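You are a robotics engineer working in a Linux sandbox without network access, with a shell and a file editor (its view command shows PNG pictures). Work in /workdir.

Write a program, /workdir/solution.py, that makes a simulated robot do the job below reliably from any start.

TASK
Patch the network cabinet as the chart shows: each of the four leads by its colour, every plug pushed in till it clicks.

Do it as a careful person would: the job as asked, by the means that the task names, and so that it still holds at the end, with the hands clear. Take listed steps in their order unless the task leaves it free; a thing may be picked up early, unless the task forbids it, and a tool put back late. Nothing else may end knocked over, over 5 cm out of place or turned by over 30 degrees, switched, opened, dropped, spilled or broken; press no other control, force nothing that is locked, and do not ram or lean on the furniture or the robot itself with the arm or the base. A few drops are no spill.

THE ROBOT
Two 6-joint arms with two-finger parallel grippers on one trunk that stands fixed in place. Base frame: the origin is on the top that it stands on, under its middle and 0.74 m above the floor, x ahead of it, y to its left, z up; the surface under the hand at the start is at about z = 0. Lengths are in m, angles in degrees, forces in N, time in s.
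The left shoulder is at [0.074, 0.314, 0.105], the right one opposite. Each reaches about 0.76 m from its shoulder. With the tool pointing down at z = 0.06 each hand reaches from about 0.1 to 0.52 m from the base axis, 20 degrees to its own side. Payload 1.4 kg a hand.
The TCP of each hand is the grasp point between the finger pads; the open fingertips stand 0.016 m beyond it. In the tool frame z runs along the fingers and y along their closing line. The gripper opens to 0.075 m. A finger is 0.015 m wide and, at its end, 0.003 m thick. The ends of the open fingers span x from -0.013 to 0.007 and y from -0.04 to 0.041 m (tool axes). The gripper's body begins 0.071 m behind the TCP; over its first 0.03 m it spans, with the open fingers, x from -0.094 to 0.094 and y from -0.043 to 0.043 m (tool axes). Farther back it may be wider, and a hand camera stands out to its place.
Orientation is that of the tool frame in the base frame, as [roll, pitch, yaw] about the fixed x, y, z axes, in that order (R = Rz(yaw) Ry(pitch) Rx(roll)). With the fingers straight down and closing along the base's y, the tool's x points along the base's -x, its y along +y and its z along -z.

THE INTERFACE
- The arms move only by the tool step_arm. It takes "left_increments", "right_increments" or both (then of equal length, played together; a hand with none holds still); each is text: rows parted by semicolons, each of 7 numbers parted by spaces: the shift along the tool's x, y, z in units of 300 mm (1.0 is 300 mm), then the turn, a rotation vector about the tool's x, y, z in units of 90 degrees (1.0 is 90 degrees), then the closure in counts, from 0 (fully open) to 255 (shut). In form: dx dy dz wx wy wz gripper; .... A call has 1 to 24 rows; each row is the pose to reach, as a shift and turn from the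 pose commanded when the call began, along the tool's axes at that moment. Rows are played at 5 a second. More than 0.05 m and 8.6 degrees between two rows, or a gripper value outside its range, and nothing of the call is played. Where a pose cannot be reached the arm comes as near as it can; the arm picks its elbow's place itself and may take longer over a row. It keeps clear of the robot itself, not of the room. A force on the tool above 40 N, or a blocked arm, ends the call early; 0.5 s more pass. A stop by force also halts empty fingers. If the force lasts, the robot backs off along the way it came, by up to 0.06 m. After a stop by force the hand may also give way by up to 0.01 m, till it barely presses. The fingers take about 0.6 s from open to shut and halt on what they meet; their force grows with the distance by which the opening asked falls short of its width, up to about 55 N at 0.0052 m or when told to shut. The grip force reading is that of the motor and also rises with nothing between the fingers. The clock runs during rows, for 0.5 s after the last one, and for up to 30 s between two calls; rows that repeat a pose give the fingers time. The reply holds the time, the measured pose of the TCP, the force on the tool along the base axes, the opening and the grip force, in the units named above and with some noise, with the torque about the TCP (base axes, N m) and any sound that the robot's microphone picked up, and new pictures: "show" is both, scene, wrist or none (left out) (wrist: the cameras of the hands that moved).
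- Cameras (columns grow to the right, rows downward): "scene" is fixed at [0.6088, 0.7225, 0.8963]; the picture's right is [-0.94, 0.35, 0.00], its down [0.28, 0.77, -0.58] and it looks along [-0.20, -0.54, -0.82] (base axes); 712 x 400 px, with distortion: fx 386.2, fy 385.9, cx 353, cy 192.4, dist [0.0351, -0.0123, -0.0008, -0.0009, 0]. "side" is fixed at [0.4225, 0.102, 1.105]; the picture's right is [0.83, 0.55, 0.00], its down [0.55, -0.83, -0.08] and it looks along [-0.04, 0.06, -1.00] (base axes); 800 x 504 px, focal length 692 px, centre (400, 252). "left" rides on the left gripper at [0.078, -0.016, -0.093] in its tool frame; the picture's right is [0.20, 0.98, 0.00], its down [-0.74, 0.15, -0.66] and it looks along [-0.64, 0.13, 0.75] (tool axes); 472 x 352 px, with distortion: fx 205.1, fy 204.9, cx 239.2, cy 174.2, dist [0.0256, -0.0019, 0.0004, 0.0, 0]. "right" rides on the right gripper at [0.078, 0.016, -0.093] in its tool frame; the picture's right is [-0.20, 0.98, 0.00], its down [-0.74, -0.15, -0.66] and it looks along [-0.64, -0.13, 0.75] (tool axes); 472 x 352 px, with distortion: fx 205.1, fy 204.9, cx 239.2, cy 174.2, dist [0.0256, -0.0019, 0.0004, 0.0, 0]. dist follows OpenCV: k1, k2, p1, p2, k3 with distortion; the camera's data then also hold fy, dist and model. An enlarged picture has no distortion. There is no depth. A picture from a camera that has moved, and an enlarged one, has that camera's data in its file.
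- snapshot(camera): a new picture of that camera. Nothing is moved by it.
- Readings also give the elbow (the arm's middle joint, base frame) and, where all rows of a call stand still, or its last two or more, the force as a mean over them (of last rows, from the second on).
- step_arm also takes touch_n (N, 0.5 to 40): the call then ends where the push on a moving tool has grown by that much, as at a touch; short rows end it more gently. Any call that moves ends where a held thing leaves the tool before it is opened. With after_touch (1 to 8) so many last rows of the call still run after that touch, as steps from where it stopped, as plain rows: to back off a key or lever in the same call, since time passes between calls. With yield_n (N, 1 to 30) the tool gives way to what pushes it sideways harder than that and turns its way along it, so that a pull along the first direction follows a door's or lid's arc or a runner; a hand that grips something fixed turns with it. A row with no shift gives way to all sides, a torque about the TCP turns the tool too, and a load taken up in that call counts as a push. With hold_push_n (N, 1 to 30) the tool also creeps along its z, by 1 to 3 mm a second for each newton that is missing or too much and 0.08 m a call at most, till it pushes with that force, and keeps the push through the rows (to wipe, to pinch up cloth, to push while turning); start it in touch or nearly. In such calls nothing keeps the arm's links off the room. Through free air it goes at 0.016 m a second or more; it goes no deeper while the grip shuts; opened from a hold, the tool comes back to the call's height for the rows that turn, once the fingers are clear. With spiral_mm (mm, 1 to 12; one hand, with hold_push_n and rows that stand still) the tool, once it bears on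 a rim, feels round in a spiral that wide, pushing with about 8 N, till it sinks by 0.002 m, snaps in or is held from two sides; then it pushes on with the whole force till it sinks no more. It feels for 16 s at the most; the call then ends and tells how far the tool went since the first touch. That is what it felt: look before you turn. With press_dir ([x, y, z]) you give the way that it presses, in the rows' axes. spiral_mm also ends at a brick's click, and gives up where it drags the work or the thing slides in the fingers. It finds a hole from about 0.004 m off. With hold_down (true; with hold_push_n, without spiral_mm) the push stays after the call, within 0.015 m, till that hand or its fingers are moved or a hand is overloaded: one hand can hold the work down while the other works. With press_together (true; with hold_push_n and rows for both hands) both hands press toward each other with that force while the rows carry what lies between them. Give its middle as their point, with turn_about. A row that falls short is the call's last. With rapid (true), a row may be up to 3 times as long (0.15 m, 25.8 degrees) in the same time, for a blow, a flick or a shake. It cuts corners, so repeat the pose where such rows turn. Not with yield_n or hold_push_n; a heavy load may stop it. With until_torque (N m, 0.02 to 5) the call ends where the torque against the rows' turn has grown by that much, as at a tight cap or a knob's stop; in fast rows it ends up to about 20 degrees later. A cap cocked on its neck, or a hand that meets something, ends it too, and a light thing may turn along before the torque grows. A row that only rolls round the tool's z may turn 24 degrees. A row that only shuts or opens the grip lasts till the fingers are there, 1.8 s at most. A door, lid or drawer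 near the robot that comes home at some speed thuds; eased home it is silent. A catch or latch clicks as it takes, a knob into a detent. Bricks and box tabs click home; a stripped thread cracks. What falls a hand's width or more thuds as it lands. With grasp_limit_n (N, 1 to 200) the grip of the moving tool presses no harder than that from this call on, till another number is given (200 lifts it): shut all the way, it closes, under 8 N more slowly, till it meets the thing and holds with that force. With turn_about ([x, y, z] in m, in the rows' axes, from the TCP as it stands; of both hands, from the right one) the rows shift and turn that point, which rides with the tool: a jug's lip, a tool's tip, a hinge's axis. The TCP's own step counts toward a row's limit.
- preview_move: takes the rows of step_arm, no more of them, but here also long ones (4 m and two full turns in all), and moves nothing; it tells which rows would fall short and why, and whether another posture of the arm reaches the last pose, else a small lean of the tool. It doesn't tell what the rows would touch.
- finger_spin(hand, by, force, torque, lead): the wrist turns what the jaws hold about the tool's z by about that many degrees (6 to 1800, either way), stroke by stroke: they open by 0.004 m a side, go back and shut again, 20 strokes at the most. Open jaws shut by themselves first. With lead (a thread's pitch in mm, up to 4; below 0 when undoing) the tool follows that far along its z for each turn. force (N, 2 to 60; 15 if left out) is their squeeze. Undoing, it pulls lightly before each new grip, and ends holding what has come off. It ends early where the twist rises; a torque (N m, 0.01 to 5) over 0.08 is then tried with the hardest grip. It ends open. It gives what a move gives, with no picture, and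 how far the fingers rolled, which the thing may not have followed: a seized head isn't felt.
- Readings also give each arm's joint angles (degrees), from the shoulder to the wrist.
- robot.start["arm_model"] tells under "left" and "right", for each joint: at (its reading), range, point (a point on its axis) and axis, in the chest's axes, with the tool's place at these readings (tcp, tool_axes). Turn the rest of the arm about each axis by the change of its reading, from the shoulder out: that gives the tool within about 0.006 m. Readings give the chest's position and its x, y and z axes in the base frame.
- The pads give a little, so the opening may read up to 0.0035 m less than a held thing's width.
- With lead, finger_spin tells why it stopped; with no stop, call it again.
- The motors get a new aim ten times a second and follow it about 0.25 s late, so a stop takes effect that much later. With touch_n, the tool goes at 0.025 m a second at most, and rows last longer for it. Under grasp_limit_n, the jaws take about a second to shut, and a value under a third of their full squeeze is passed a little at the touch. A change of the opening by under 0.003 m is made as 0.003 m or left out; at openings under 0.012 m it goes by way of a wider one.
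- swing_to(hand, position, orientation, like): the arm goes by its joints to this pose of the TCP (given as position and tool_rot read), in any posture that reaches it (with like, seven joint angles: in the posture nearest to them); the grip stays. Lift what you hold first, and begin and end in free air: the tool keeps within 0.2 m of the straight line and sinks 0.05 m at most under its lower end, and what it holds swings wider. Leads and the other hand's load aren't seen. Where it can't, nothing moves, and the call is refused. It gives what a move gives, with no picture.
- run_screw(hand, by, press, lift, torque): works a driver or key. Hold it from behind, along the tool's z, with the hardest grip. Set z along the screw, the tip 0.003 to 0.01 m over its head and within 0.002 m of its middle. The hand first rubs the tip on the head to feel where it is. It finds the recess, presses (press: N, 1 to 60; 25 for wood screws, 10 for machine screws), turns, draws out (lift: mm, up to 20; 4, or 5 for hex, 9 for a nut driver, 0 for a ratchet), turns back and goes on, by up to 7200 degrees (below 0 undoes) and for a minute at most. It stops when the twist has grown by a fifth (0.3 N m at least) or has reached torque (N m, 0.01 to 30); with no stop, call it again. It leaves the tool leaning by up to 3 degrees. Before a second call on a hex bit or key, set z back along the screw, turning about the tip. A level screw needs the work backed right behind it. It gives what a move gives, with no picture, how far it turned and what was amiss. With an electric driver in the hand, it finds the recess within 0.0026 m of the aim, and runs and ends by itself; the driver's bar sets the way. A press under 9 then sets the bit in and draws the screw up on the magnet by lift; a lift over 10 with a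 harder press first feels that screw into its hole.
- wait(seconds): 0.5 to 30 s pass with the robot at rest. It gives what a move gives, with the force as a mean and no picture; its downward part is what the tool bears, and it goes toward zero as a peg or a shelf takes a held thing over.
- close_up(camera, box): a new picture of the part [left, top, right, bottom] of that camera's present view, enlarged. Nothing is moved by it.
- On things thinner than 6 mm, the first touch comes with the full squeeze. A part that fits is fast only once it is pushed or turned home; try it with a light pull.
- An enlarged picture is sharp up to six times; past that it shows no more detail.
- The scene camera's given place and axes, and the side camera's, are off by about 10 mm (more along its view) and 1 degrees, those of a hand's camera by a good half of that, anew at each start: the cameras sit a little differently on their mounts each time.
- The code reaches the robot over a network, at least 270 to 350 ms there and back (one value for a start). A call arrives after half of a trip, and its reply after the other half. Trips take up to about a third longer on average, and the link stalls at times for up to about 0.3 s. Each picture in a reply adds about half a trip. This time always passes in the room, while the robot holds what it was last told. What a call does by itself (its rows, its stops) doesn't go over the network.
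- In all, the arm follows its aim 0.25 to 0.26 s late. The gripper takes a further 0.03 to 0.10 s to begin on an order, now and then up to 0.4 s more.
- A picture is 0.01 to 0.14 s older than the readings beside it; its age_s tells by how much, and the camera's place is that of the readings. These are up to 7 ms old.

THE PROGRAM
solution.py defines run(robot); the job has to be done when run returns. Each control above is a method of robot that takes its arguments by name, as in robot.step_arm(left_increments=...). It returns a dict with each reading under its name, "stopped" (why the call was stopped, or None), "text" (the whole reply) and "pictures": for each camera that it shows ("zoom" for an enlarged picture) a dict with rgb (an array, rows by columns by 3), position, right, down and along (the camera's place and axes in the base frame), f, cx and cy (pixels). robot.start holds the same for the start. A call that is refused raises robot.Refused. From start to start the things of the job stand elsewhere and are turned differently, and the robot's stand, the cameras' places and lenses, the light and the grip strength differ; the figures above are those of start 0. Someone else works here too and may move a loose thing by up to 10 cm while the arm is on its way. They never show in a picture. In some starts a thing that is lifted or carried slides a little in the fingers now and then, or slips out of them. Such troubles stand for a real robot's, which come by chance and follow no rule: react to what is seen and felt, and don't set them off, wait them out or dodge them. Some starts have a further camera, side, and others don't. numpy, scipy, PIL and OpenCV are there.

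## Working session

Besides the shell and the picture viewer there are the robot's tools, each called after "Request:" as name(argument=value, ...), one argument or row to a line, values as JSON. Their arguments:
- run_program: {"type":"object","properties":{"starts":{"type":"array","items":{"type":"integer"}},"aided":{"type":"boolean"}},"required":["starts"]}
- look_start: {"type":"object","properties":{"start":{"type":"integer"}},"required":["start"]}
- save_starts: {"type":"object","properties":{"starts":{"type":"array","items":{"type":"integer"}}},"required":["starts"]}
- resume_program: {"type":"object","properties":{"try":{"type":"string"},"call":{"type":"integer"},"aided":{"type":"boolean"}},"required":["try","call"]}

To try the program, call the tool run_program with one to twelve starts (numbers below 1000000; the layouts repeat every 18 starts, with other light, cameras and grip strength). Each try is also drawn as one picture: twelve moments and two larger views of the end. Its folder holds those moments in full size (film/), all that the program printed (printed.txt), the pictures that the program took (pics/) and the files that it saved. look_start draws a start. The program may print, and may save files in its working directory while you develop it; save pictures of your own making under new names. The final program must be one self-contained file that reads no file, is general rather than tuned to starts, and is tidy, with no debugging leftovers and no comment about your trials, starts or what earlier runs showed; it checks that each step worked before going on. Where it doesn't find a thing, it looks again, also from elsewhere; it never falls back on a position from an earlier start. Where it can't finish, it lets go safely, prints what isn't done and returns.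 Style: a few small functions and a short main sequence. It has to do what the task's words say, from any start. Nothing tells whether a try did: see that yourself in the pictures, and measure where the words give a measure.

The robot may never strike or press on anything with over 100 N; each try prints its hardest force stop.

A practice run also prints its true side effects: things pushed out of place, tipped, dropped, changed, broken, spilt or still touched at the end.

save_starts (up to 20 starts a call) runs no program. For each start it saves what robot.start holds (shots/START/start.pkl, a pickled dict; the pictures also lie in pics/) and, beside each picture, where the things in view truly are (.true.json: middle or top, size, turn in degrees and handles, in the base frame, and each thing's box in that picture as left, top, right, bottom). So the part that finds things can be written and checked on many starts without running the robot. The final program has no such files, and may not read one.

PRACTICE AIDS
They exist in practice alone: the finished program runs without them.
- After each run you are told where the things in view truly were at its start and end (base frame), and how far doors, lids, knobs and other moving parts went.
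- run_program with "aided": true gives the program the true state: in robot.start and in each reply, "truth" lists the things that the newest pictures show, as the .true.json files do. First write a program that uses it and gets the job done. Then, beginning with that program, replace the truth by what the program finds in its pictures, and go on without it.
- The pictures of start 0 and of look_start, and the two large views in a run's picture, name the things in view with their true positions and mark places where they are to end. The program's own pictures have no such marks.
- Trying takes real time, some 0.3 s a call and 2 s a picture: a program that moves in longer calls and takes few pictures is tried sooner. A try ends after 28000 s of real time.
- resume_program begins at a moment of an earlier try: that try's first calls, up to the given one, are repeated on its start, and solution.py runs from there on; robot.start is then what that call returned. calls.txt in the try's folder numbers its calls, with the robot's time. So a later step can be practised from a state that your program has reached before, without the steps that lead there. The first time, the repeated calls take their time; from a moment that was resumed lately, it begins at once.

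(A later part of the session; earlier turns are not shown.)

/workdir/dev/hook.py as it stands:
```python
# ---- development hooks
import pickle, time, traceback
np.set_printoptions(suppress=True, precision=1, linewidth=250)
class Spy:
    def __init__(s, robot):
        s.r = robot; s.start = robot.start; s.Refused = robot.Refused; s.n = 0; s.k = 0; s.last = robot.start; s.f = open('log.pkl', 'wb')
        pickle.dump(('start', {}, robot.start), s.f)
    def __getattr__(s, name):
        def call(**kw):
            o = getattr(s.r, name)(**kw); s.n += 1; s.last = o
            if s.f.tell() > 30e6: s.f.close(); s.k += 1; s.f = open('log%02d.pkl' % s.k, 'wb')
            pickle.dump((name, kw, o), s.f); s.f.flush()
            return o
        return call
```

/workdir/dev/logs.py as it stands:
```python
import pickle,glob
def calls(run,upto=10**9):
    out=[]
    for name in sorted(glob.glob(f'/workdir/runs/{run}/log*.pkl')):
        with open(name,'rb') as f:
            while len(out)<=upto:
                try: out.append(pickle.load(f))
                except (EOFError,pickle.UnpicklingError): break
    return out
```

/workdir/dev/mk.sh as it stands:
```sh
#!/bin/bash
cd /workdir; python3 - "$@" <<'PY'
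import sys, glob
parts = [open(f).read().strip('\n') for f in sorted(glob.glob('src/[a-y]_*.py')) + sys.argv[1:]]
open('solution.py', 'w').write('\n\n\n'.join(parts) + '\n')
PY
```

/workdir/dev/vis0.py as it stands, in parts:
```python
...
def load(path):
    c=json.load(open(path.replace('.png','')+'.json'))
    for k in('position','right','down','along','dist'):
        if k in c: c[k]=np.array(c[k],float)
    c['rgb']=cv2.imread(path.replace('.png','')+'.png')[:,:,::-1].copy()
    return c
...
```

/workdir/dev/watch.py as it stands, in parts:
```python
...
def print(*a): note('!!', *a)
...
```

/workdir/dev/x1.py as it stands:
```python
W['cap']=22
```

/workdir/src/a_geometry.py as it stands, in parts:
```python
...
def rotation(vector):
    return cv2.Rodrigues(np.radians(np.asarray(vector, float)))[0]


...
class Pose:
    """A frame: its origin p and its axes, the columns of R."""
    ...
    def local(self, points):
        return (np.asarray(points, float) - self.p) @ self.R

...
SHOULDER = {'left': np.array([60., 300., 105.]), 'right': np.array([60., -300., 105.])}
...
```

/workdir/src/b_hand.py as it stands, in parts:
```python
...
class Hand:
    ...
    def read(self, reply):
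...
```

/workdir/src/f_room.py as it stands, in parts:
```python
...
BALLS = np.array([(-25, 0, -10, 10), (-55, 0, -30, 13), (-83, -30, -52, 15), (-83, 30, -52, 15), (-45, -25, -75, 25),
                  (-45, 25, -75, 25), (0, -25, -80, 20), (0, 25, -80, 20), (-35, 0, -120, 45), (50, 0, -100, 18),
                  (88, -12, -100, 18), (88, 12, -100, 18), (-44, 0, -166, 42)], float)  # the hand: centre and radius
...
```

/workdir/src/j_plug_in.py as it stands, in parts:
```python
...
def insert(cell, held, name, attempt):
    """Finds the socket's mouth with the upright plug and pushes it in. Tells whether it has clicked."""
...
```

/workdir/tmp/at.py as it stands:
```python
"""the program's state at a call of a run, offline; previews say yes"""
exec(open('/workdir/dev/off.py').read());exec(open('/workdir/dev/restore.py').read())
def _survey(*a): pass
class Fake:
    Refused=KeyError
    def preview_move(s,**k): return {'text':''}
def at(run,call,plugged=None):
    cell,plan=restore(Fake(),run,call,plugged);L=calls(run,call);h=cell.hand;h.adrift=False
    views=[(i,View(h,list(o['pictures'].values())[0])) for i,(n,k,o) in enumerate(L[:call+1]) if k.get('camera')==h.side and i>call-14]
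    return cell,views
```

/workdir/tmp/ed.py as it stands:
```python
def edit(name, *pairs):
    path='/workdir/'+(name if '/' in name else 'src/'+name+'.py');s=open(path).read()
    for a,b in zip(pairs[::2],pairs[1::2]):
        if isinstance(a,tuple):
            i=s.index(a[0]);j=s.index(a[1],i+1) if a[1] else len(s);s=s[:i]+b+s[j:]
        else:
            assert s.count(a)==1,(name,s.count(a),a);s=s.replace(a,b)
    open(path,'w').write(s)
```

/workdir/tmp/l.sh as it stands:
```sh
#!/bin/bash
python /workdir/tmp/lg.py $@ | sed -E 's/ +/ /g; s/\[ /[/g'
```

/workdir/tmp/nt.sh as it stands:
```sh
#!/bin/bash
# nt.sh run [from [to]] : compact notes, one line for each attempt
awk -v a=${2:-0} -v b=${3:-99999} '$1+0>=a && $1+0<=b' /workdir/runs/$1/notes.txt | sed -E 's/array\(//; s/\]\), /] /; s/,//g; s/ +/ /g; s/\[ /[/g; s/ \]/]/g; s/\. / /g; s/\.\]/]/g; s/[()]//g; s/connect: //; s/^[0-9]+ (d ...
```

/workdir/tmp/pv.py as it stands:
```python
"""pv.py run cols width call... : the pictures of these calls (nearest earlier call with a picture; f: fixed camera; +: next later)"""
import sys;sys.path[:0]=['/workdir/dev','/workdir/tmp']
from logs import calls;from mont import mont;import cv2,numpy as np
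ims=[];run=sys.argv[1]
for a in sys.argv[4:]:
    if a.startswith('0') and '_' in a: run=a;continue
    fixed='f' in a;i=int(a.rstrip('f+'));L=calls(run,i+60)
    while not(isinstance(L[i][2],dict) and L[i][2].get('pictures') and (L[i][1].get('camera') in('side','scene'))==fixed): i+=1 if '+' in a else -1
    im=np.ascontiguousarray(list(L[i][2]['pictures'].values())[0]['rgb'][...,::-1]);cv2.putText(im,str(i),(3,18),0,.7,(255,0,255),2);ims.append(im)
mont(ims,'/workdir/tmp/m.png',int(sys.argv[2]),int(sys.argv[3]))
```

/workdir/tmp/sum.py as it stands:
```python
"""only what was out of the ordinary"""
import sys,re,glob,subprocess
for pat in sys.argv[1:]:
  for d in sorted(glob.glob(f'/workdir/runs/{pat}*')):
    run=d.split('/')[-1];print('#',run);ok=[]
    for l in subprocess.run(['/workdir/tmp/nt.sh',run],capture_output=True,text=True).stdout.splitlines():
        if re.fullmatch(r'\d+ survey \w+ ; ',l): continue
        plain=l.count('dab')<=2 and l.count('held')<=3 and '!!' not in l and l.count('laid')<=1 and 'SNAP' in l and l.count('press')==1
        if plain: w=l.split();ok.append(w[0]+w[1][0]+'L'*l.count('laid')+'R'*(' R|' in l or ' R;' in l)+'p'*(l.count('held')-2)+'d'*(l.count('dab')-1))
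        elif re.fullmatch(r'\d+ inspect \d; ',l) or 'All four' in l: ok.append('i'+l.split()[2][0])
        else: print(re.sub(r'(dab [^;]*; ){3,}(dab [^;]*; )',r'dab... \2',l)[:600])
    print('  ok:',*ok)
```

View /workdir/tmp/m.png

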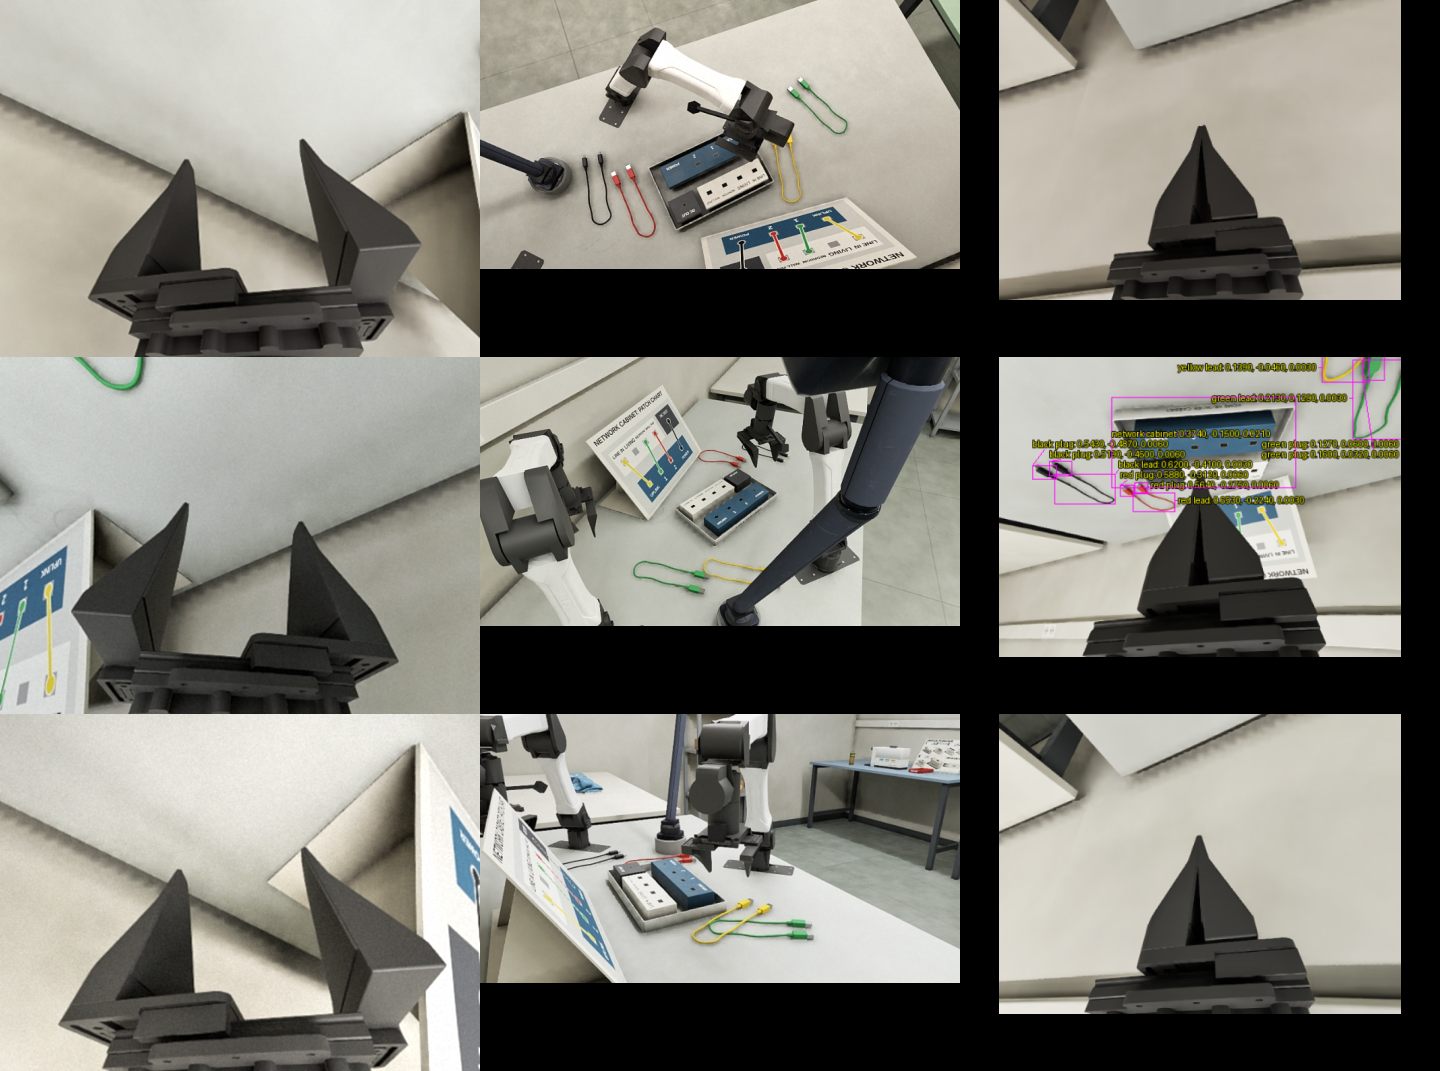

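```bash
cd /workdir && python3 - <<'E'
import sys;sys.path.insert(0,'/workdir/tmp')
from ed import edit
edit('g_survey','(60 * np.sign(SHOULDER[other.side][1]), 0, 70, 86, 90, 0)','(60 * np.sign(SHOULDER[other.side][1]), -25, 88, 86, 90, 0)')
E
dev/mk.sh; cat > tmp/t71.py <<'E'
exec(open('/workdir/tmp/at.py').read())
import glob,os
for d in sorted(glob.glob('runs/06[23]*')):
    if not os.path.exists(d+'/cell.pkl'): continue
    side,cp,cR,plan=pickle.load(open(d+'/cell.pkl','rb'));chart=Pose(cp,cR);best=(-999,)
    for i,(n,k,o) in enumerate(calls(d[5:])):
        if n=='step_arm' and i>20:
            r,p,y=o[side+'_tool_rot'];T=Pose(np.array(o[side+'_position'])*1e3,rotation(y*Z)@rotation(p*Y)@rotation(r*X))
            P=chart.local(T(BALLS[:,:3]));j=(P[:,1]+BALLS[:,3]).argmax();best=max(best,(round(P[j,1]+BALLS[j,3]),round(P[j,0]),i))
    print(d[5:],best,chart.local(SHOULDER['left' if side=='right' else 'right']),end=' | ')
E
python3 tmp/t71.py; echo; python3 tmp/sum.py 063 | cut -c1-520
```

```text
062_start73 (-14, 284, 318) [-541.  -493.5  105. ] | 062_start74 (8, 237, 385) [628.9 -23.4 105. ] | 062_start75 (-55, 426, 534) [ 683.2 -103.6  105. ] | 062_start76 (-20, -115, 132) [-461.7 -467.1  105. ] | 062_start77 (-31, -249, 501) [-670. -156.  105.] | 062_start78 (5, 270, 759) [-476.1 -132.7  105. ] | 062_start79 (-68, -240, 139) [-573.8  -46.5  105. ] | 062_start80 (17, 311, 1373) [717.6 -13.3 105. ] | 062_start85 (-34, -71, 138) [591.8 -64.9 105. ] | 062_start86 (-45, -158, 138) [-574.1 -202.6  105. ] | 062_start88 (19, -187, 471) [-577.9  -83.4  105. ] | 062_start89 (-45, -53, 199) [-495.3 -362.7  105. ] | 063_start103 (13, 335, 768) [588.3 -20.9 105. ] | 063_start121 (-7, 345, 915) [588.5 -44.7 105. ] | 063_start81 (12, -150, 175) [-556.6 -125.4  105. ] | 063_start83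 (-33, -306, 439) [-592.5  -73.   105. ] | 063_start84 (-39, 303, 273) [-463.2 -217.2  105. ] | 063_start85 (-30, 346, 924) [590.3 -62.  105. ] | 063_start87 (-16, -153, 516) [-672.1 -372.   105. ] | 063_start90 (-58, 229, 645) [ 544.8 -113.9  105. ] | 063_start91 (-28, 280, 318) [-532.1 -502.7  105. ] | 063_start94 (-20, -118, 139) [-467.6 -465.2  105. ] | 
# 063_start103
662 black DC OUT; 679 grasp [292 29 5] az 7; 694 held 94|-0+90; 695 pivot 90 0 50 -4; 707 held 21|-4+26; mouth [-1.4 -1.2 -1.9] lean 22; dab... dab [0.1 2.3 -4.9]; press [-0 3 -9] SNAP; 
  ok: 53g 124g 191r 277r 378yR 456yLR 758b i8
# 063_start121
481 yellow LINE IN; 508 grasp [-163 -133 5] az -1 cost 51 0 0 0 20 20; 516 !! the fingers do not get down to the plug; 
525 yellow LINE IN; 561 grasp [-147 -134 7] az 5 cost 4 0 0 0 -6 21; 570 !! the fingers do not get down to the plug; 
  ok: 53g 127g 201r 284rL i4 i4 579yLR 698yL 832b 905b i8
# 063_start81
531 red 2; 544 grasp [174 13 13] az 25 cost 26 0 14 -8 -6 21; 572 !! the plug is not flat between the fingers; 586 laid [200 -60 0]; 
  ok: 57g 134gL 458r i3 591r 711y 800yL 910bd 996b i8
# 063_start82
15 !! No lead is patched: the arm was stopped on its way.; 
  ok:
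# 063_start83
  ok: 57g 134gL 276r 348r 412y 487y 553b 634bd i8
# 063_start84
  ok: 51g 122g 188r 263r 332yd 423y 493bd 580bd i8
# 063_start85
505 yellow LINE IN; 520 grasp [-145 -137 6] az 8 cost 4 0 0 0 -6 21; 530 !! the fingers do not get down to the plug; 
670 yellow UPLINK; 683 grasp [-168 -48 11] az 9 cost 12 0 0 8 -6 21; 697 !! the plug is not flat between the fingers; 711 laid [-220 -60 0]; 
719 yellow UPLINK; 732 grasp [-171 -62 9] az 42; 747 held 88 R|-0+88; 748 pivot -80 0 50 8; 756 held 28 R|8+21; mouth [-5 0.4 -1.5] lean 28; dab... dab [5.3 0.6 -8.4]; press [4 0 -13] SNAP; 
  ok: 53g 123g 199r 290rL i4 539yLR i5 825b 897bd i8
# 063_start87
  ok: 55g 126g 207r 275rL 423y 498yR 569b 644bd i8
# 063_start90
370 yellow LINE IN; 387 grasp [-241 -154 5] az -14; 402 held 92|-0+90; 403 pivot -90 0 50 8; 412 held 25|8+19; mouth [-2.6 1.1 -1.9] lean 26; dab... dab [1.1 -1.8 -7.4]; press [0 -1 -12] SNAP; 
  ok: 45g 119g 186r 259r 480yR 550b 635bpd i8
# 063_start91
491 yellow LINE IN; 508 grasp [-200 -91 5] az 15; 523 held 83|0+90; 524 pivot -110 0 50 -14; 533 held 12|-14+26; mouth [-5 0.5 -11.6] lean 12; dab... dab [4.3 -0.5 -1.3]; press [-6 -0 -7] ; 661 held 26|34+2; 662 pivot -90 0 50 -14; 671 held 22|-14+39; mouth [0.7 0.1 -0.1] lean 22; dab [-0.2 0.3 -6.6]; press [0 -1 -14] SNAP; 
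  ok: 55g 127g 209r 279rL 706yR 773b 865b i8
# 063_start94
  ok: 53g 121g 188r 260r 358y 428yR 498b 581b i8
# 063_start98
11 !! No lead is patched: the arm was stopped on its way.; 
  ok:
```

```bash
cd /workdir && tmp/l.sh 063_start121 500 572 | cut -c1-100; tmp/l.sh 063_start91 533 560| cut -c1-100; python3 tmp/pv.py 063_start121 3 420 507 560 063_start85 519 063_start91 523 533 540+
```

```text
505 [-164 -128 41] is [-165 -128 40] F [2 -3 -1] 28.3 
510 [-164 -153 31] is [-163 -154 30] F [-2 2 0] 20.6 
511 [-164 -153 19] is [-163 -154 20] F [0 1 2] 20.6 
512 [-165 -152 18] is [-164 -153 18] F [0 0 1] 20.6 
514 [-165 -152 14] is [-165 -152 16] F [1 1 3] 20.6 
515 [-165 -152 11] is [-165 -154 15] F [-1 3 14] 20.6 
516 [-165 -152 16] is [-164 -154 16] F [2 0 3] 20.6 
517 [-165 -152 31] is [-166 -153 29] F [0 0 -1] 20.6 
519 grasp=200 [-166 -153 35] is [-166 -153 34] F [1 1 -1] 28.3 
520 [-166 -153 70] is [-166 -153 69] F [0 0 -2] 28.3 
523 [11 -94 226] is [11 -94 227] F [-2 -1 -2] 28.3 
528 [-120 -161 225] is [-120 -162 225] F [0 0 2] 28.3 
536 [-164 -129 41] is [-163 -130 43] F [1 1 1] 21.3 
552 [-145 -154 40] is [-144 -154 40] F [-1 2 0] 21.3 
558 [-148 -129 43] is [-149 -129 43] F [-2 2 1] 28.3 
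563 [-147 -128 34] is [-147 -128 35] F [0 0 1] 21.3 
564 [-147 -128 22] is [-147 -128 23] F [0 0 1] 21.3 
566 [-147 -128 18] is [-146 -129 19] F [0 0 2] 21.3 
567 [-147 -128 15] is [-147 -129 16] F [1 -1 2] 21.3 
568 [-147 -128 11] is [-147 -129 15] F [-1 3 11] 21.3 
569 [-147 -128 10] is [-147 -129 15] F [0 1 16] 21.3 
570 [-147 -128 15] is [-147 -129 16] F [3 -1 0] 21.3 
571 [-147 -128 30] is [-148 -128 28] F [0 1 -1] 21.3 
[-4 7 115 57 91 34]
536 [-112 55 88] is [-106 45 87] F [1 0 0] 13.5 
537 [-118 67 85] is [-110 49 83] F [3 -7 -2] 13.5 
538 [-121 76 83] is [-110 51 82] F [4 -8 -2] 13.5 
539 [-123 83 79] is [-120 79 78] F [2 -2 -1] 13.5 
541 [-123 83 77] is [-121 83 77] F [0 0 1] 13.5 
542 [-123 83 74] is [-121 82 75] F [1 0 2] 13.5 
543 [-123 83 72] is [-121 82 73] F [0 0 1] 13.5 
544 [-123 83 69] is [-121 82 70] F [0 0 2] 13.5 
545 [-123 83 67] is [-121 82 67] F [0 0 2] 13.5 
546 [-123 83 65] is [-121 82 65] F [0 1 2] 13.5 
547 [-123 83 63] is [-121 82 63] F [0 -1 2] 13.5 
548 [-123 83 60] is [-121 82 61] F [1 1 1] 13.5 
549 [-123 83 59] is [-121 82 60] F [0 0 1] 13.5 
551 [-121 82 73] is [-119 82 70] F [1 -1 -3] 13.5 
552 [-113 45 72] is [-112 47 72] F [-1 2 1] 13.5 
553 [-113 43 67] is [-111 46 70] F [-2 0 12] 13.5 
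554 [-114 43 60] is [-111 44 67] F [0 -1 25] 13.5 
556 [-114 43 57] is [-111 43 65] F [3 -1 30] 13.5 
557 [-114 43 56] is [-111 43 65] F [2 0 36] 13.5 
558 [-111 43 73] is [-110 44 72] F [0 0 -2] 13.5 
559 [-113 41 71] is [-111 42 71] F [0 2 1] 13.5 
560 [-113 41 66] is [-111 42 70] F [0 1 13] 13.5 
[4 -4 118 59 92 14]
```

View /workdir/tmp/m.png

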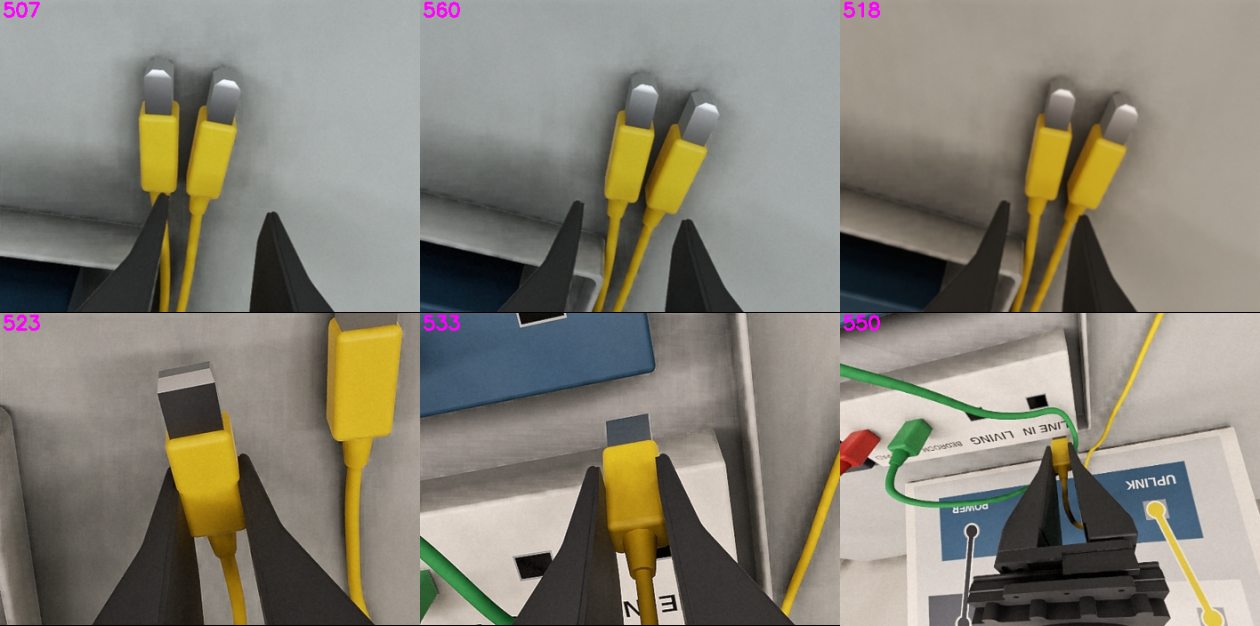

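```bash
cd /workdir && cp -r src bak/src_064 && dev/mk.sh dev/hook.py dev/watch.py dev/x1.py
```

```text
(no output)
```

Request:
run_program(
  starts=[116,118,110,111,113,114,115,122,124,125,134,109],
  aided=true,
)

```text
start 116: the program ran to its end; ended at 903 s after 778 calls; force stops 0; side effects: none; picture: runs/064_start116/film.png
truly, at the start (base frame, m): yellow lead middle [0.602, 0.276, 0.003]; yellow plug middle [0.563, 0.38, 0.006], turned -148.0 degrees; yellow plug middle [0.526, 0.356, 0.006], turned -148.0 degrees; green lead middle [0.635, 0.496, 0.003]; green plug middle [0.544, 0.558, 0.006], turned -113.0 degrees; green plug middle [0.527, 0.517, 0.006], turned -113.0 degrees; red lead middle [0.26, 0.013, 0.003]; red plug middle [0.191, 0.099, 0.006], turned -130.0 degrees; red plug middle [0.163, 0.065, 0.006], turned -130.0 degrees; black lead middle [0.14, 0.0, 0.003]; black plug middle [0.094, 0.098, 0.006], turned -143.0 degrees; black plug middle [0.059, 0.072, 0.006], turned -143.0 degrees; network cabinet middle [0.401, 0.185, 0.021], turned -129.0 degrees; patch chart middle [0.67, 0.078, 0.133], turned -141.0 degrees
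truly, at the end (base frame, m): yellow lead middle [0.478, 0.259, 0.158]; yellow plug middle [0.428, 0.28, 0.055], turned -129.0 degrees; yellow plug middle [0.507, 0.243, 0.055], turned -129.0 degrees; green lead middle [0.469, 0.198, 0.103]; green plug middle [0.393, 0.237, 0.055], turned -128.0 degrees; green plug middle [0.448, 0.171, 0.055], turned -130.0 degrees; red lead middle [0.408, 0.188, 0.147]; red plug middle [0.42, 0.137, 0.055], turned -128.0 degrees; red plug middle [0.358, 0.195, 0.055], turned 49.0 degrees; black lead middle [0.349, 0.097, 0.154]; black plug middle [0.373, 0.079, 0.057], turned -129.0 degrees; black plug middle [0.317, 0.144, 0.057], turned -39.0 degrees; network cabinet middle [0.401, 0.185, 0.021], turned -129.0 degrees

start 118: the program ran to its end; ended at 898 s after 788 calls; force stops 0; side effects: none; picture: runs/064_start118/film.png
truly, at the start (base frame, m): yellow lead middle [0.139, -0.046, 0.003]; yellow plug middle [0.059, -0.124, 0.006], turned -31.0 degrees; yellow plug middle [0.096, -0.147, 0.006], turned -31.0 degrees; green lead middle [0.213, 0.129, 0.003]; green plug middle [0.127, 0.06, 0.006], turned -40.0 degrees; green plug middle [0.16, 0.032, 0.006], turned -40.0 degrees; red lead middle [0.653, -0.224, 0.003]; red plug middle [0.564, -0.275, 0.006], turned -57.0 degrees; red plug middle [0.588, -0.312, 0.006], turned -57.0 degrees; black lead middle [0.62, -0.41, 0.003]; black plug middle [0.519, -0.45, 0.006], turned -57.0 degrees; black plug middle [0.543, -0.487, 0.006], turned -57.0 degrees; network cabinet middle [0.374, -0.15, 0.021], turned -70.0 degrees; patch chart middle [0.629, 0.029, 0.133], turned -46.0 degrees
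truly, at the end (base frame, m): yellow lead middle [0.343, 0.006, 0.115]; yellow plug middle [0.306, -0.078, 0.055], turned -70.0 degrees; yellow plug middle [0.379, -0.03, 0.055], turned -69.0 degrees; green lead middle [0.379, -0.093, 0.152]; green plug middle [0.325, -0.13, 0.056], turned -70.0 degrees; green plug middle [0.41, -0.116, 0.055], turned -70.0 degrees; red lead middle [0.401, -0.131, 0.128]; red plug middle [0.426, -0.159, 0.055], turned -68.0 degrees; red plug middle [0.344, -0.182, 0.055], turned 108.0 degrees; black lead middle [0.429, -0.242, 0.152]; black plug middle [0.451, -0.229, 0.056], turned -70.0 degrees; black plug middle [0.367, -0.243, 0.057], turned 20.0 degrees; network cabinet middle [0.375, -0.15, 0.021], turned -70.0 degrees

start 110: the program ran to its end; ended at 1136 s after 924 calls; force stops 0; side effects: none; picture: runs/064_start110/film.png
truly, at the start (base frame, m): yellow lead middle [0.659, 0.252, 0.003]; yellow plug middle [0.589, 0.337, 0.006], turned -129.0 degrees; yellow plug middle [0.561, 0.303, 0.006], turned -129.0 degrees; green lead middle [0.554, 0.399, 0.003]; green plug middle [0.48, 0.479, 0.006], turned -130.0 degrees; green plug middle [0.452, 0.445, 0.006], turned -130.0 degrees; red lead middle [0.291, -0.029, 0.003]; red plug middle [0.206, 0.041, 0.006], turned -118.0 degrees; red plug middle [0.185, 0.002, 0.006], turned -118.0 degrees; black lead middle [0.188, -0.117, 0.003]; black plug middle [0.123, -0.03, 0.006], turned -132.0 degrees; black plug middle [0.094, -0.063, 0.006], turned -132.0 degrees; network cabinet middle [0.403, 0.156, 0.021], turned -119.0 degrees; patch chart middle [0.648, -0.027, 0.133], turned -145.0 degrees
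truly, at the end (base frame, m): yellow lead middle [0.47, 0.248, 0.156]; yellow plug middle [0.412, 0.254, 0.055], turned -118.0 degrees; yellow plug middle [0.496, 0.233, 0.055], turned -118.0 degrees; green lead middle [0.447, 0.194, 0.109]; green plug middle [0.385, 0.205, 0.055], turned -119.0 degrees; green plug middle [0.452, 0.152, 0.055], turned -118.0 degrees; red lead middle [0.408, 0.157, 0.15]; red plug middle [0.43, 0.112, 0.055], turned -117.0 degrees; red plug middle [0.359, 0.158, 0.055], turned 60.0 degrees; black lead middle [0.369, 0.059, 0.154]; black plug middle [0.395, 0.047, 0.057], turned -118.0 degrees; black plug middle [0.329, 0.1, 0.057], turned -29.0 degrees; network cabinet middle [0.403, 0.156, 0.021], turned -119.0 degrees

start 111: the program ran to its end; ended at 943 s after 791 calls; force stops 0; side effects: none; picture: runs/064_start111/film.png
truly, at the start (base frame, m): yellow lead middle [0.514, 0.333, 0.014]; yellow plug middle [0.475, 0.434, 0.006], turned -149.0 degrees; yellow plug middle [0.437, 0.412, 0.006], turned -149.0 degrees; green lead middle [0.59, 0.28, 0.003]; green plug middle [0.573, 0.389, 0.006], turned -160.0 degrees; green plug middle [0.532, 0.374, 0.006], turned -160.0 degrees; red lead middle [0.245, -0.013, 0.003]; red plug middle [0.165, 0.062, 0.006], turned -122.0 degrees; red plug middle [0.142, 0.025, 0.006], turned -122.0 degrees; black lead middle [0.234, -0.196, 0.003]; black plug middle [0.207, -0.091, 0.006], turned -154.0 degrees; black plug middle [0.167, -0.11, 0.006], turned -154.0 degrees; network cabinet middle [0.4, 0.191, 0.021], turned -135.0 degrees; patch chart middle [0.699, 0.007, 0.133], turned -141.0 degrees
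truly, at the end (base frame, m): yellow lead middle [0.524, 0.291, 0.121]; yellow plug middle [0.511, 0.239, 0.055], turned 47.0 degrees; yellow plug middle [0.436, 0.283, 0.056], turned 45.0 degrees; green lead middle [0.471, 0.213, 0.077]; green plug middle [0.446, 0.173, 0.055], turned -133.0 degrees; green plug middle [0.396, 0.244, 0.055], turned 46.0 degrees; red lead middle [0.345, 0.159, 0.105]; red plug middle [0.413, 0.141, 0.055], turned -136.0 degrees; red plug middle [0.358, 0.205, 0.055], turned -135.0 degrees; black lead middle [0.339, 0.109, 0.153]; black plug middle [0.362, 0.089, 0.057], turned -134.0 degrees; black plug middle [0.312, 0.159, 0.056], turned -44.0 degrees; network cabinet middle [0.4, 0.191, 0.021], turned -135.0 degrees

start 113: the program ran to its end; ended at 770 s after 703 calls; force stops 0; side effects: none; picture: runs/064_start113/film.png
truly, at the start (base frame, m): yellow lead middle [0.208, -0.05, 0.003]; yellow plug middle [0.129, -0.127, 0.006], turned -34.0 degrees; yellow plug middle [0.165, -0.152, 0.006], turned -34.0 degrees; green lead middle [0.163, 0.137, 0.003]; green plug middle [0.126, 0.033, 0.006], turned -8.0 degrees; green plug middle [0.17, 0.026, 0.006], turned -8.0 degrees; red lead middle [0.68, -0.257, 0.003]; red plug middle [0.589, -0.312, 0.006], turned -54.0 degrees; red plug middle [0.615, -0.348, 0.006], turned -54.0 degrees; black lead middle [0.532, -0.394, 0.003]; black plug middle [0.425, -0.424, 0.006], turned -45.0 degrees; black plug middle [0.456, -0.455, 0.006], turned -45.0 degrees; network cabinet middle [0.44, -0.16, 0.021], turned -61.0 degrees; patch chart middle [0.684, -0.021, 0.133], turned -46.0 degrees
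truly, at the end (base frame, m): yellow lead middle [0.412, -0.094, 0.147]; yellow plug middle [0.362, -0.1, 0.056], turned 120.0 degrees; yellow plug middle [0.426, -0.04, 0.055], turned -62.0 degrees; green lead middle [0.425, -0.112, 0.157]; green plug middle [0.388, -0.148, 0.056], turned -61.0 degrees; green plug middle [0.47, -0.121, 0.055], turned -60.0 degrees; red lead middle [0.489, -0.176, 0.124]; red plug middle [0.491, -0.16, 0.055], turned -61.0 degrees; red plug middle [0.415, -0.197, 0.055], turned -62.0 degrees; black lead middle [0.526, -0.284, 0.109]; black plug middle [0.527, -0.225, 0.057], turned -61.0 degrees; black plug middle [0.446, -0.253, 0.056], turned -62.0 degrees; network cabinet middle [0.44, -0.16, 0.021], turned -61.0 degrees; patch chart middle [0.684, -0.021, 0.133], turned -46.0 degrees

start 114: the program ran to its end; ended at 895 s after 744 calls; force stops 0; side effects: none; picture: runs/064_start114/film.png
truly, at the start (base frame, m): yellow lead middle [0.259, 0.083, 0.003]; yellow plug middle [0.211, -0.014, 0.006], turned -18.0 degrees; yellow plug middle [0.253, -0.028, 0.006], turned -18.0 degrees; green lead middle [0.186, 0.133, 0.003]; green plug middle [0.108, 0.055, 0.006], turned -33.0 degrees; green plug middle [0.144, 0.03, 0.006], turned -33.0 degrees; red lead middle [0.515, -0.288, 0.003]; red plug middle [0.45, -0.38, 0.006], turned -14.0 degrees; red plug middle [0.492, -0.391, 0.006], turned -14.0 degrees; black lead middle [0.567, -0.458, 0.003]; black plug middle [0.479, -0.52, 0.006], turned -43.0 degrees; black plug middle [0.511, -0.55, 0.006], turned -43.0 degrees; network cabinet middle [0.335, -0.213, 0.021], turned -44.0 degrees; patch chart middle [0.496, 0.024, 0.133], turned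 -55.0 degrees
truly, at the end (base frame, m): yellow lead middle [0.313, -0.178, 0.101]; yellow plug middle [0.242, -0.179, 0.055], turned 136.0 degrees; yellow plug middle [0.286, -0.103, 0.055], turned -46.0 degrees; green lead middle [0.323, -0.131, 0.107]; green plug middle [0.282, -0.217, 0.055], turned -44.0 degrees; green plug middle [0.352, -0.167, 0.055], turned -43.0 degrees; red lead middle [0.413, -0.241, 0.075]; red plug middle [0.385, -0.199, 0.055], turned -45.0 degrees; red plug middle [0.322, -0.256, 0.055], turned -45.0 degrees; black lead middle [0.414, -0.264, 0.154]; black plug middle [0.438, -0.251, 0.057], turned -44.0 degrees; black plug middle [0.369, -0.3, 0.057], turned 45.0 degrees; network cabinet middle [0.335, -0.213, 0.021], turned -44.0 degrees; patch chart middle [0.496, 0.024, 0.133], turned -55.0 degrees

start 115: the program ran to its end; ended at 1352 s after 1205 calls; force stops 3, the hardest at 43 N; side effects: none; picture: runs/064_start115/film.png
truly, at the start (base frame, m): yellow lead middle [0.259, 0.102, 0.003]; yellow plug middle [0.179, 0.027, 0.006], turned -35.0 degrees; yellow plug middle [0.215, 0.001, 0.006], turned -35.0 degrees; green lead middle [0.152, 0.183, 0.003]; green plug middle [0.055, 0.13, 0.006], turned -50.0 degrees; green plug middle [0.084, 0.097, 0.006], turned -50.0 degrees; red lead middle [0.387, -0.294, 0.003]; red plug middle [0.297, -0.294, 0.006], turned -20.0 degrees; red plug middle [0.338, -0.309, 0.006], turned -20.0 degrees; black lead middle [0.742, -0.297, 0.003]; black plug middle [0.634, -0.286, 0.006], turned -84.0 degrees; black plug middle [0.638, -0.329, 0.006], turned -84.0 degrees; network cabinet middle [0.374, -0.114, 0.021], turned -47.0 degrees; patch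 chart middle [0.587, 0.089, 0.133], turned -37.0 degrees
truly, at the end (base frame, m): yellow lead middle [0.304, -0.066, 0.151]; yellow plug middle [0.275, -0.08, 0.055], turned 131.0 degrees; yellow plug middle [0.328, -0.01, 0.055], turned -53.0 degrees; green lead middle [0.362, -0.06, 0.122]; green plug middle [0.31, -0.123, 0.055], turned -50.0 degrees; green plug middle [0.386, -0.082, 0.055], turned -51.0 degrees; red lead middle [0.395, -0.195, 0.068]; red plug middle [0.414, -0.117, 0.055], turned -52.0 degrees; red plug middle [0.344, -0.166, 0.055], turned -50.0 degrees; black lead middle [0.413, -0.139, 0.106]; black plug middle [0.461, -0.175, 0.056], turned -48.0 degrees; black plug middle [0.386, -0.216, 0.057], turned 38.0 degrees; network cabinet middle [0.363, -0.125, 0.021], turned -51.0 degrees

start 122: the program ran to its end; ended at 855 s after 737 calls; force stops 0; side effects: none; picture: runs/064_start122/film.png
truly, at the start (base frame, m): yellow lead middle [0.233, 0.081, 0.003]; yellow plug middle [0.127, 0.048, 0.006], turned -61.0 degrees; yellow plug middle [0.149, 0.01, 0.006], turned -61.0 degrees; green lead middle [0.216, 0.271, 0.003]; green plug middle [0.132, 0.199, 0.006], turned -38.0 degrees; green plug middle [0.167, 0.172, 0.006], turned -38.0 degrees; red lead middle [0.524, -0.25, 0.003]; red plug middle [0.47, -0.345, 0.006], turned -18.0 degrees; red plug middle [0.512, -0.359, 0.006], turned -18.0 degrees; black lead middle [0.521, -0.344, 0.006]; black plug middle [0.426, -0.399, 0.006], turned -37.0 degrees; black plug middle [0.461, -0.426, 0.006], turned -37.0 degrees; network cabinet middle [0.349, -0.112, 0.021], turned -71.0 degrees; patch chart middle [0.642, 0.043, 0.133], turned -53.0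 degrees
truly, at the end (base frame, m): yellow lead middle [0.324, -0.005, 0.158]; yellow plug middle [0.282, -0.04, 0.056], turned -71.0 degrees; yellow plug middle [0.355, 0.008, 0.055], turned -70.0 degrees; green lead middle [0.373, -0.056, 0.124]; green plug middle [0.3, -0.092, 0.056], turned -71.0 degrees; green plug middle [0.386, -0.079, 0.055], turned -71.0 degrees; red lead middle [0.326, -0.1, 0.122]; red plug middle [0.318, -0.144, 0.055], turned -72.0 degrees; red plug middle [0.4, -0.122, 0.055], turned -69.0 degrees; black lead middle [0.367, -0.158, 0.13]; black plug middle [0.425, -0.192, 0.057], turned -70.0 degrees; black plug middle [0.341, -0.205, 0.057], turned 19.0 degrees; network cabinet middle [0.35, -0.112, 0.021], turned -71.0 degrees

start 124: the program ran to its end; ended at 861 s after 728 calls; force stops 0; side effects: none; picture: runs/064_start124/film.png
truly, at the start (base frame, m): yellow lead middle [0.186, 0.061, 0.003]; yellow plug middle [0.113, -0.021, 0.006], turned -30.0 degrees; yellow plug middle [0.151, -0.044, 0.006], turned -30.0 degrees; green lead middle [0.301, 0.169, 0.003]; green plug middle [0.194, 0.145, 0.006], turned -66.0 degrees; green plug middle [0.211, 0.105, 0.006], turned -66.0 degrees; red lead middle [0.595, -0.279, 0.004]; red plug middle [0.527, -0.367, 0.006], turned -28.0 degrees; red plug middle [0.567, -0.384, 0.006], turned -26.0 degrees; black lead middle [0.511, -0.325, 0.003]; black plug middle [0.414, -0.377, 0.006], turned -51.0 degrees; black plug middle [0.443, -0.41, 0.006], turned -51.0 degrees; network cabinet middle [0.422, -0.121, 0.021], turned -56.0 degrees; patch chart middle [0.623, 0.073, 0.133], turned -42.0 degrees
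truly, at the end (base frame, m): yellow lead middle [0.395, -0.039, 0.151]; yellow plug middle [0.339, -0.068, 0.055], turned -56.0 degrees; yellow plug middle [0.396, -0.003, 0.055], turned -56.0 degrees; green lead middle [0.418, -0.12, 0.146]; green plug middle [0.448, -0.079, 0.055], turned -57.0 degrees; green plug middle [0.37, -0.114, 0.055], turned -54.0 degrees; red lead middle [0.498, -0.148, 0.096]; red plug middle [0.474, -0.116, 0.055], turned -56.0 degrees; red plug middle [0.401, -0.16, 0.055], turned -56.0 degrees; black lead middle [0.498, -0.199, 0.151]; black plug middle [0.515, -0.178, 0.056], turned -56.0 degrees; black plug middle [0.438, -0.213, 0.057], turned 34.0 degrees; network cabinet middle [0.422, -0.121, 0.021], turned -56.0 degrees

start 125: the program ran to its end; ended at 1337 s after 1202 calls; force stops 0; side effects: none; picture: runs/064_start125/film.png
truly, at the start (base frame, m): yellow lead middle [0.26, -0.042, 0.003]; yellow plug middle [0.157, -0.001, 0.006], turned -100.0 degrees; yellow plug middle [0.149, -0.044, 0.006], turned -100.0 degrees; green lead middle [0.238, 0.151, 0.003]; green plug middle [0.135, 0.112, 0.006], turned -58.0 degrees; green plug middle [0.158, 0.075, 0.006], turned -58.0 degrees; red lead middle [0.268, -0.538, 0.008]; red plug middle [0.171, -0.49, 0.006], turned -105.0 degrees; red plug middle [0.159, -0.532, 0.006], turned -105.0 degrees; black lead middle [0.356, -0.538, 0.003]; black plug middle [0.251, -0.565, 0.006], turned -64.0 degrees; black plug middle [0.27, -0.605, 0.006], turned -64.0 degrees; network cabinet middle [0.255, -0.273, 0.021], turned -87.0 degrees; patch chart middle [0.55, -0.153, 0.133], turned -86.0 degrees
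truly, at the end (base frame, m): yellow lead middle [0.274, -0.1, 0.086]; yellow plug middle [0.208, -0.176, 0.055], turned -86.0 degrees; yellow plug middle [0.292, -0.149, 0.055], turned -85.0 degrees; green lead middle [0.287, -0.214, 0.08]; green plug middle [0.212, -0.231, 0.055], turned 96.0 degrees; green plug middle [0.298, -0.241, 0.055], turned -86.0 degrees; red lead middle [0.29, -0.313, 0.126]; red plug middle [0.302, -0.286, 0.055], turned -86.0 degrees; red plug middle [0.217, -0.287, 0.055], turned -85.0 degrees; black lead middle [0.281, -0.358, 0.153]; black plug middle [0.307, -0.36, 0.057], turned -86.0 degrees; black plug middle [0.222, -0.351, 0.058], turned 33.0 degrees; network cabinet middle [0.255, -0.264, 0.021], turned -86.0 degrees; patch chart middle [0.55, -0.153, 0.133], turned -86.0 degrees

start 134: the program ran to its end; ended at 948 s after 857 calls; force stops 0; side effects: none; picture: runs/064_start134/film.png
truly, at the start (base frame, m): yellow lead middle [0.602, 0.276, 0.003]; yellow plug middle [0.563, 0.38, 0.006], turned -148.0 degrees; yellow plug middle [0.526, 0.356, 0.006], turned -148.0 degrees; green lead middle [0.635, 0.496, 0.003]; green plug middle [0.544, 0.558, 0.006], turned -113.0 degrees; green plug middle [0.527, 0.517, 0.006], turned -113.0 degrees; red lead middle [0.26, 0.013, 0.003]; red plug middle [0.191, 0.099, 0.006], turned -130.0 degrees; red plug middle [0.163, 0.065, 0.006], turned -130.0 degrees; black lead middle [0.14, 0.0, 0.003]; black plug middle [0.094, 0.098, 0.006], turned -143.0 degrees; black plug middle [0.059, 0.072, 0.006], turned -143.0 degrees; network cabinet middle [0.401, 0.185, 0.021], turned -129.0 degrees; patch chart middle [0.67, 0.078, 0.133], turned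 -141.0 degrees
truly, at the end (base frame, m): yellow lead middle [0.48, 0.263, 0.158]; yellow plug middle [0.428, 0.28, 0.055], turned -130.0 degrees; yellow plug middle [0.507, 0.243, 0.055], turned -129.0 degrees; green lead middle [0.462, 0.198, 0.104]; green plug middle [0.393, 0.237, 0.055], turned -128.0 degrees; green plug middle [0.449, 0.171, 0.055], turned -130.0 degrees; red lead middle [0.387, 0.112, 0.109]; red plug middle [0.42, 0.137, 0.055], turned -130.0 degrees; red plug middle [0.358, 0.194, 0.055], turned -129.0 degrees; black lead middle [0.342, 0.071, 0.139]; black plug middle [0.373, 0.079, 0.057], turned -129.0 degrees; black plug middle [0.317, 0.144, 0.057], turned -39.0 degrees; network cabinet middle [0.401, 0.185, 0.021], turned -129.0 degrees

start 109: the program ran to its end; ended at 997 s after 837 calls; force stops 0; side effects: none; picture: runs/064_start109/film.png
truly, at the start (base frame, m): yellow lead middle [0.273, -0.112, 0.003]; yellow plug middle [0.164, -0.132, 0.006], turned -68.0 degrees; green lead middle [0.22, 0.038, 0.003]; green plug middle [0.116, 0.001, 0.006], turned -59.0 degrees; green plug middle [0.139, -0.037, 0.006], turned -59.0 degrees; red lead middle [0.327, -0.628, 0.003]; red plug middle [0.219, -0.605, 0.006], turned -91.0 degrees; red plug middle [0.219, -0.649, 0.006], turned -91.0 degrees; black lead middle [0.162, -0.645, 0.003]; black plug middle [0.077, -0.579, 0.006], turned -83.0 degrees; black plug middle [0.082, -0.623, 0.006], turned -83.0 degrees; patch chart middle [0.499, -0.332, 0.133], turned -98.0 degrees; network cabinet middle [0.241, -0.385, 0.021], turned -99.0 degrees
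truly, at the end (base frame, m): yellow lead middle [0.273, -0.271, 0.156]; yellow plug middle [0.216, -0.289, 0.055], turned -99.0 degrees; yellow plug middle [0.303, -0.282, 0.055], turned -99.0 degrees; green lead middle [0.208, -0.386, 0.103]; green plug middle [0.207, -0.345, 0.055], turned 81.0 degrees; green plug middle [0.288, -0.372, 0.055], turned -101.0 degrees; red lead middle [0.265, -0.464, 0.11]; red plug middle [0.281, -0.417, 0.055], turned -99.0 degrees; red plug middle [0.198, -0.399, 0.055], turned -99.0 degrees; black lead middle [0.228, -0.53, 0.063]; black plug middle [0.269, -0.491, 0.057], turned -99.0 degrees; black plug middle [0.188, -0.463, 0.057], turned -100.0 degrees; patch chart middle [0.502, -0.333, 0.133], turned -99.0 degrees; network cabinet middle [0.24, -0.385, 0.021], turned -99.0 degrees
```

```bash
cd /workdir; dev/mk.sh; python3 tmp/sum.py 064 | cut -c1-460
```

```text
# 064_start109
123 green 1; 136 grasp [-185 40 13] az -40; 176 !! the plug is not flat between the fingers; 191 laid [-200 90 0]; 
582 yellow UPLINK; 595 grasp [-209 -5 5] az -19; 610 held 91 R|-0+90; 612 pivot -80 -14 43 8; 621 held 29 R|8+24; mouth [-0.2 -0.5 -0.9] lean 29; dab [0.2 0.5 -8.4]; press [-0 -0 -13] SNAP; 658 !! the way is blocked; 
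  ok: 55g i1 199gR 291r 363rL 514y i6 670b 754b i8
# 064_start110
334 red 2; 353 grasp [167 39 16] az 28 cost 53 0 0 10 0 0; 390 grasp [163 35 13] az 24 cost 43 0 0 0 0 0; 439 grasp [162 35 8] az 25 cost 53 0 0 -10 0 0; 533 laid [220 30 0]; 533 SHIFTED; 533 !! no free plug lay so that it could be taken; 
  ok: 65g 139gL 263r i3 542rR 617y 694yRd 780b 852b i8
# 064_start111
  ok: 49g 125gR 203r 274rL 430y 505yR 627b 704bd i8
# 064_start113
  ok: 57g 129g 203r 284r 351y 433yRd 514b 618bd i8
# 064_start114
307 red 2; 320 grasp [190 23 13] az 45; 334 !! the plug is not flat between the fingers; 351 laid [200 -30 0]; 
  ok: 53g 125gL 235r i3 356r 423y 492yR 560b 643b i8
# 064_start115
662 black POWER; 675 grasp [230 30 5] az 38 cost 8 0 0 8 -6 28; 691 held 94|0+90; 692 pivot 70 0 50 8; 704 held 25|8+17; mouth [-4.5 0.6 -3.2] lean 25; dab [-0.2 0.4 -1.4]; press [-13 -5 -19] ; 821 held 6|51+6; mouth [-5 0.6 -12.8] lean 8; dab... dab [-6.3 -0 -0.6]; 915 held 56|6+51; 916 pivot 70 0 50 8; 927 held 56|8+47; 928 pivot 70 0 50 8; 939 held 53|8+46; 940 pivot 70 0 50 8; 950 held 31|8+45; mouth [-5 -0.1 -5.4] lean 31; dab... dab [5.4 0.6 -1.5]; p
1119 inspect 7 MOVED [0.5 -18 0]; 
  ok: 57g 130g 206r 298r 367y 440yRd 517bLd 1119b i8
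# 064_start116
49 green BEDROOM; 64 grasp [-340 -112 5] az 16 cost 17 0 0 -17 -6 28; 81 held 82|0+91; 82 pivot -80 0 50 -4; 91 held 21|-3+25; mouth [-1.6 1.6 -1.4] lean 21; dab... dab [0.4 -2 -7.8]; press [0 -2 -12] SNAP; 
153 green 1; 178 grasp [-229 61 13] az -56 cost 8 0 0 -8 -6 28; 219 !! the plug is not flat between the fingers; 236 laid [-60 -150 0]; 
  ok: i1 241g 321r 394rR 462y 539yRd 618b 702b i8
# 064_start118
391 yellow LINE IN; 420 grasp [-99 -259 5] az 38; 437 held 91|0+90; 438 pivot -90 0 50 8; 447 held 26|8+19; mouth [-0.8 0 -1.3] lean 26; dab... dab [-5.9 0.8 -0]; 518 held 23|26+2; mouth [1.3 -1.5 0] lean 23; dab [-1 0.4 -6.4]; press [-2 1 -12] SNAP; 
  ok: 97gd 179g 253r 324rR 558yR 629bd 713b i8
# 064_start122
586 black POWER; 599 grasp [222 68 11] az 58; 625 !! the plug does not sit well in the fingers; 640 laid [240 -0 0]; 
  ok: 57g 140g 205r 280rR 355y 430yRd 510b i7 645b i8
# 064_start124
288 red 2; 301 grasp [236 12 12] az 47 cost 8 0 0 8 -6 28; 341 !! the plug is not flat between the fingers; 358 laid [200 -90 0]; 
  ok: 53g 126gRd 202r i3 363r 430y 501y 570bd 652b i8
# 064_start125
124 green 1; 146 grasp [-181 82 15] az -58 cost 4 0 0 0 -6 21; 161 held 51|0+65; 162 pivot -90 0 50 -14; 170 held 92|-14+96; 171 pivot -90 0 50 -14; 179 held 22|-14+37; 180 tilt 8; mouth [-1.9 0.4 -2.1] lean 14; dab [-0.4 0.3 -2]; press [1 -0 -11] ; 282 held 19|21+2; 283 tilt 4; mouth [-1.5 -0.7 -1.6] lean 15; dab [0.2 0.5 -6.5]; press [1 1 -7] ; 366 held 20|21+2; 367 tilt 4; mouth [-1.7 0.4 -1.6] lean 16; dab [0.1 0.4 -6.2]; press [1 -0 -6] ; 455 held 20|
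471 inspect 1 MOVED [-9.5 -0.2 0]; 
1100 black POWER; 1113 grasp [263 54 5] az 52; 1130 held 95|0+90; 1137 pivot 70 26 50 8; 1149 held 25|8+24; mouth [-0.8 1.3 -1.4] lean 25; dab [-1.3 -0.6 -3.1]; press [-1 -0 -7] SNAP; 1188 !! the arm would meet the robot itself; 
1197 inspect 8 MOVED [-9.5 -0.2 0]; 
  ok: 55g 471gR 536r 638rL 838y 907yR 979bd i8
# 064_start134
125 green 1; 137 grasp [-220 65 14] az -60 cost 12 0 0 -8 -6 21; 176 !! the plug is not flat between the fingers; 193 laid [-60 -150 0]; 
198 green 1; 211 grasp [-80 -129 11] az 58; 238 held 65|0+72; 239 pivot -70 0 50 -4; 241 !! the arm was stopped on its way; 
  ok: 53g i1 i1 250g 351r 424r 515y 591yR 664b 764b i8
```

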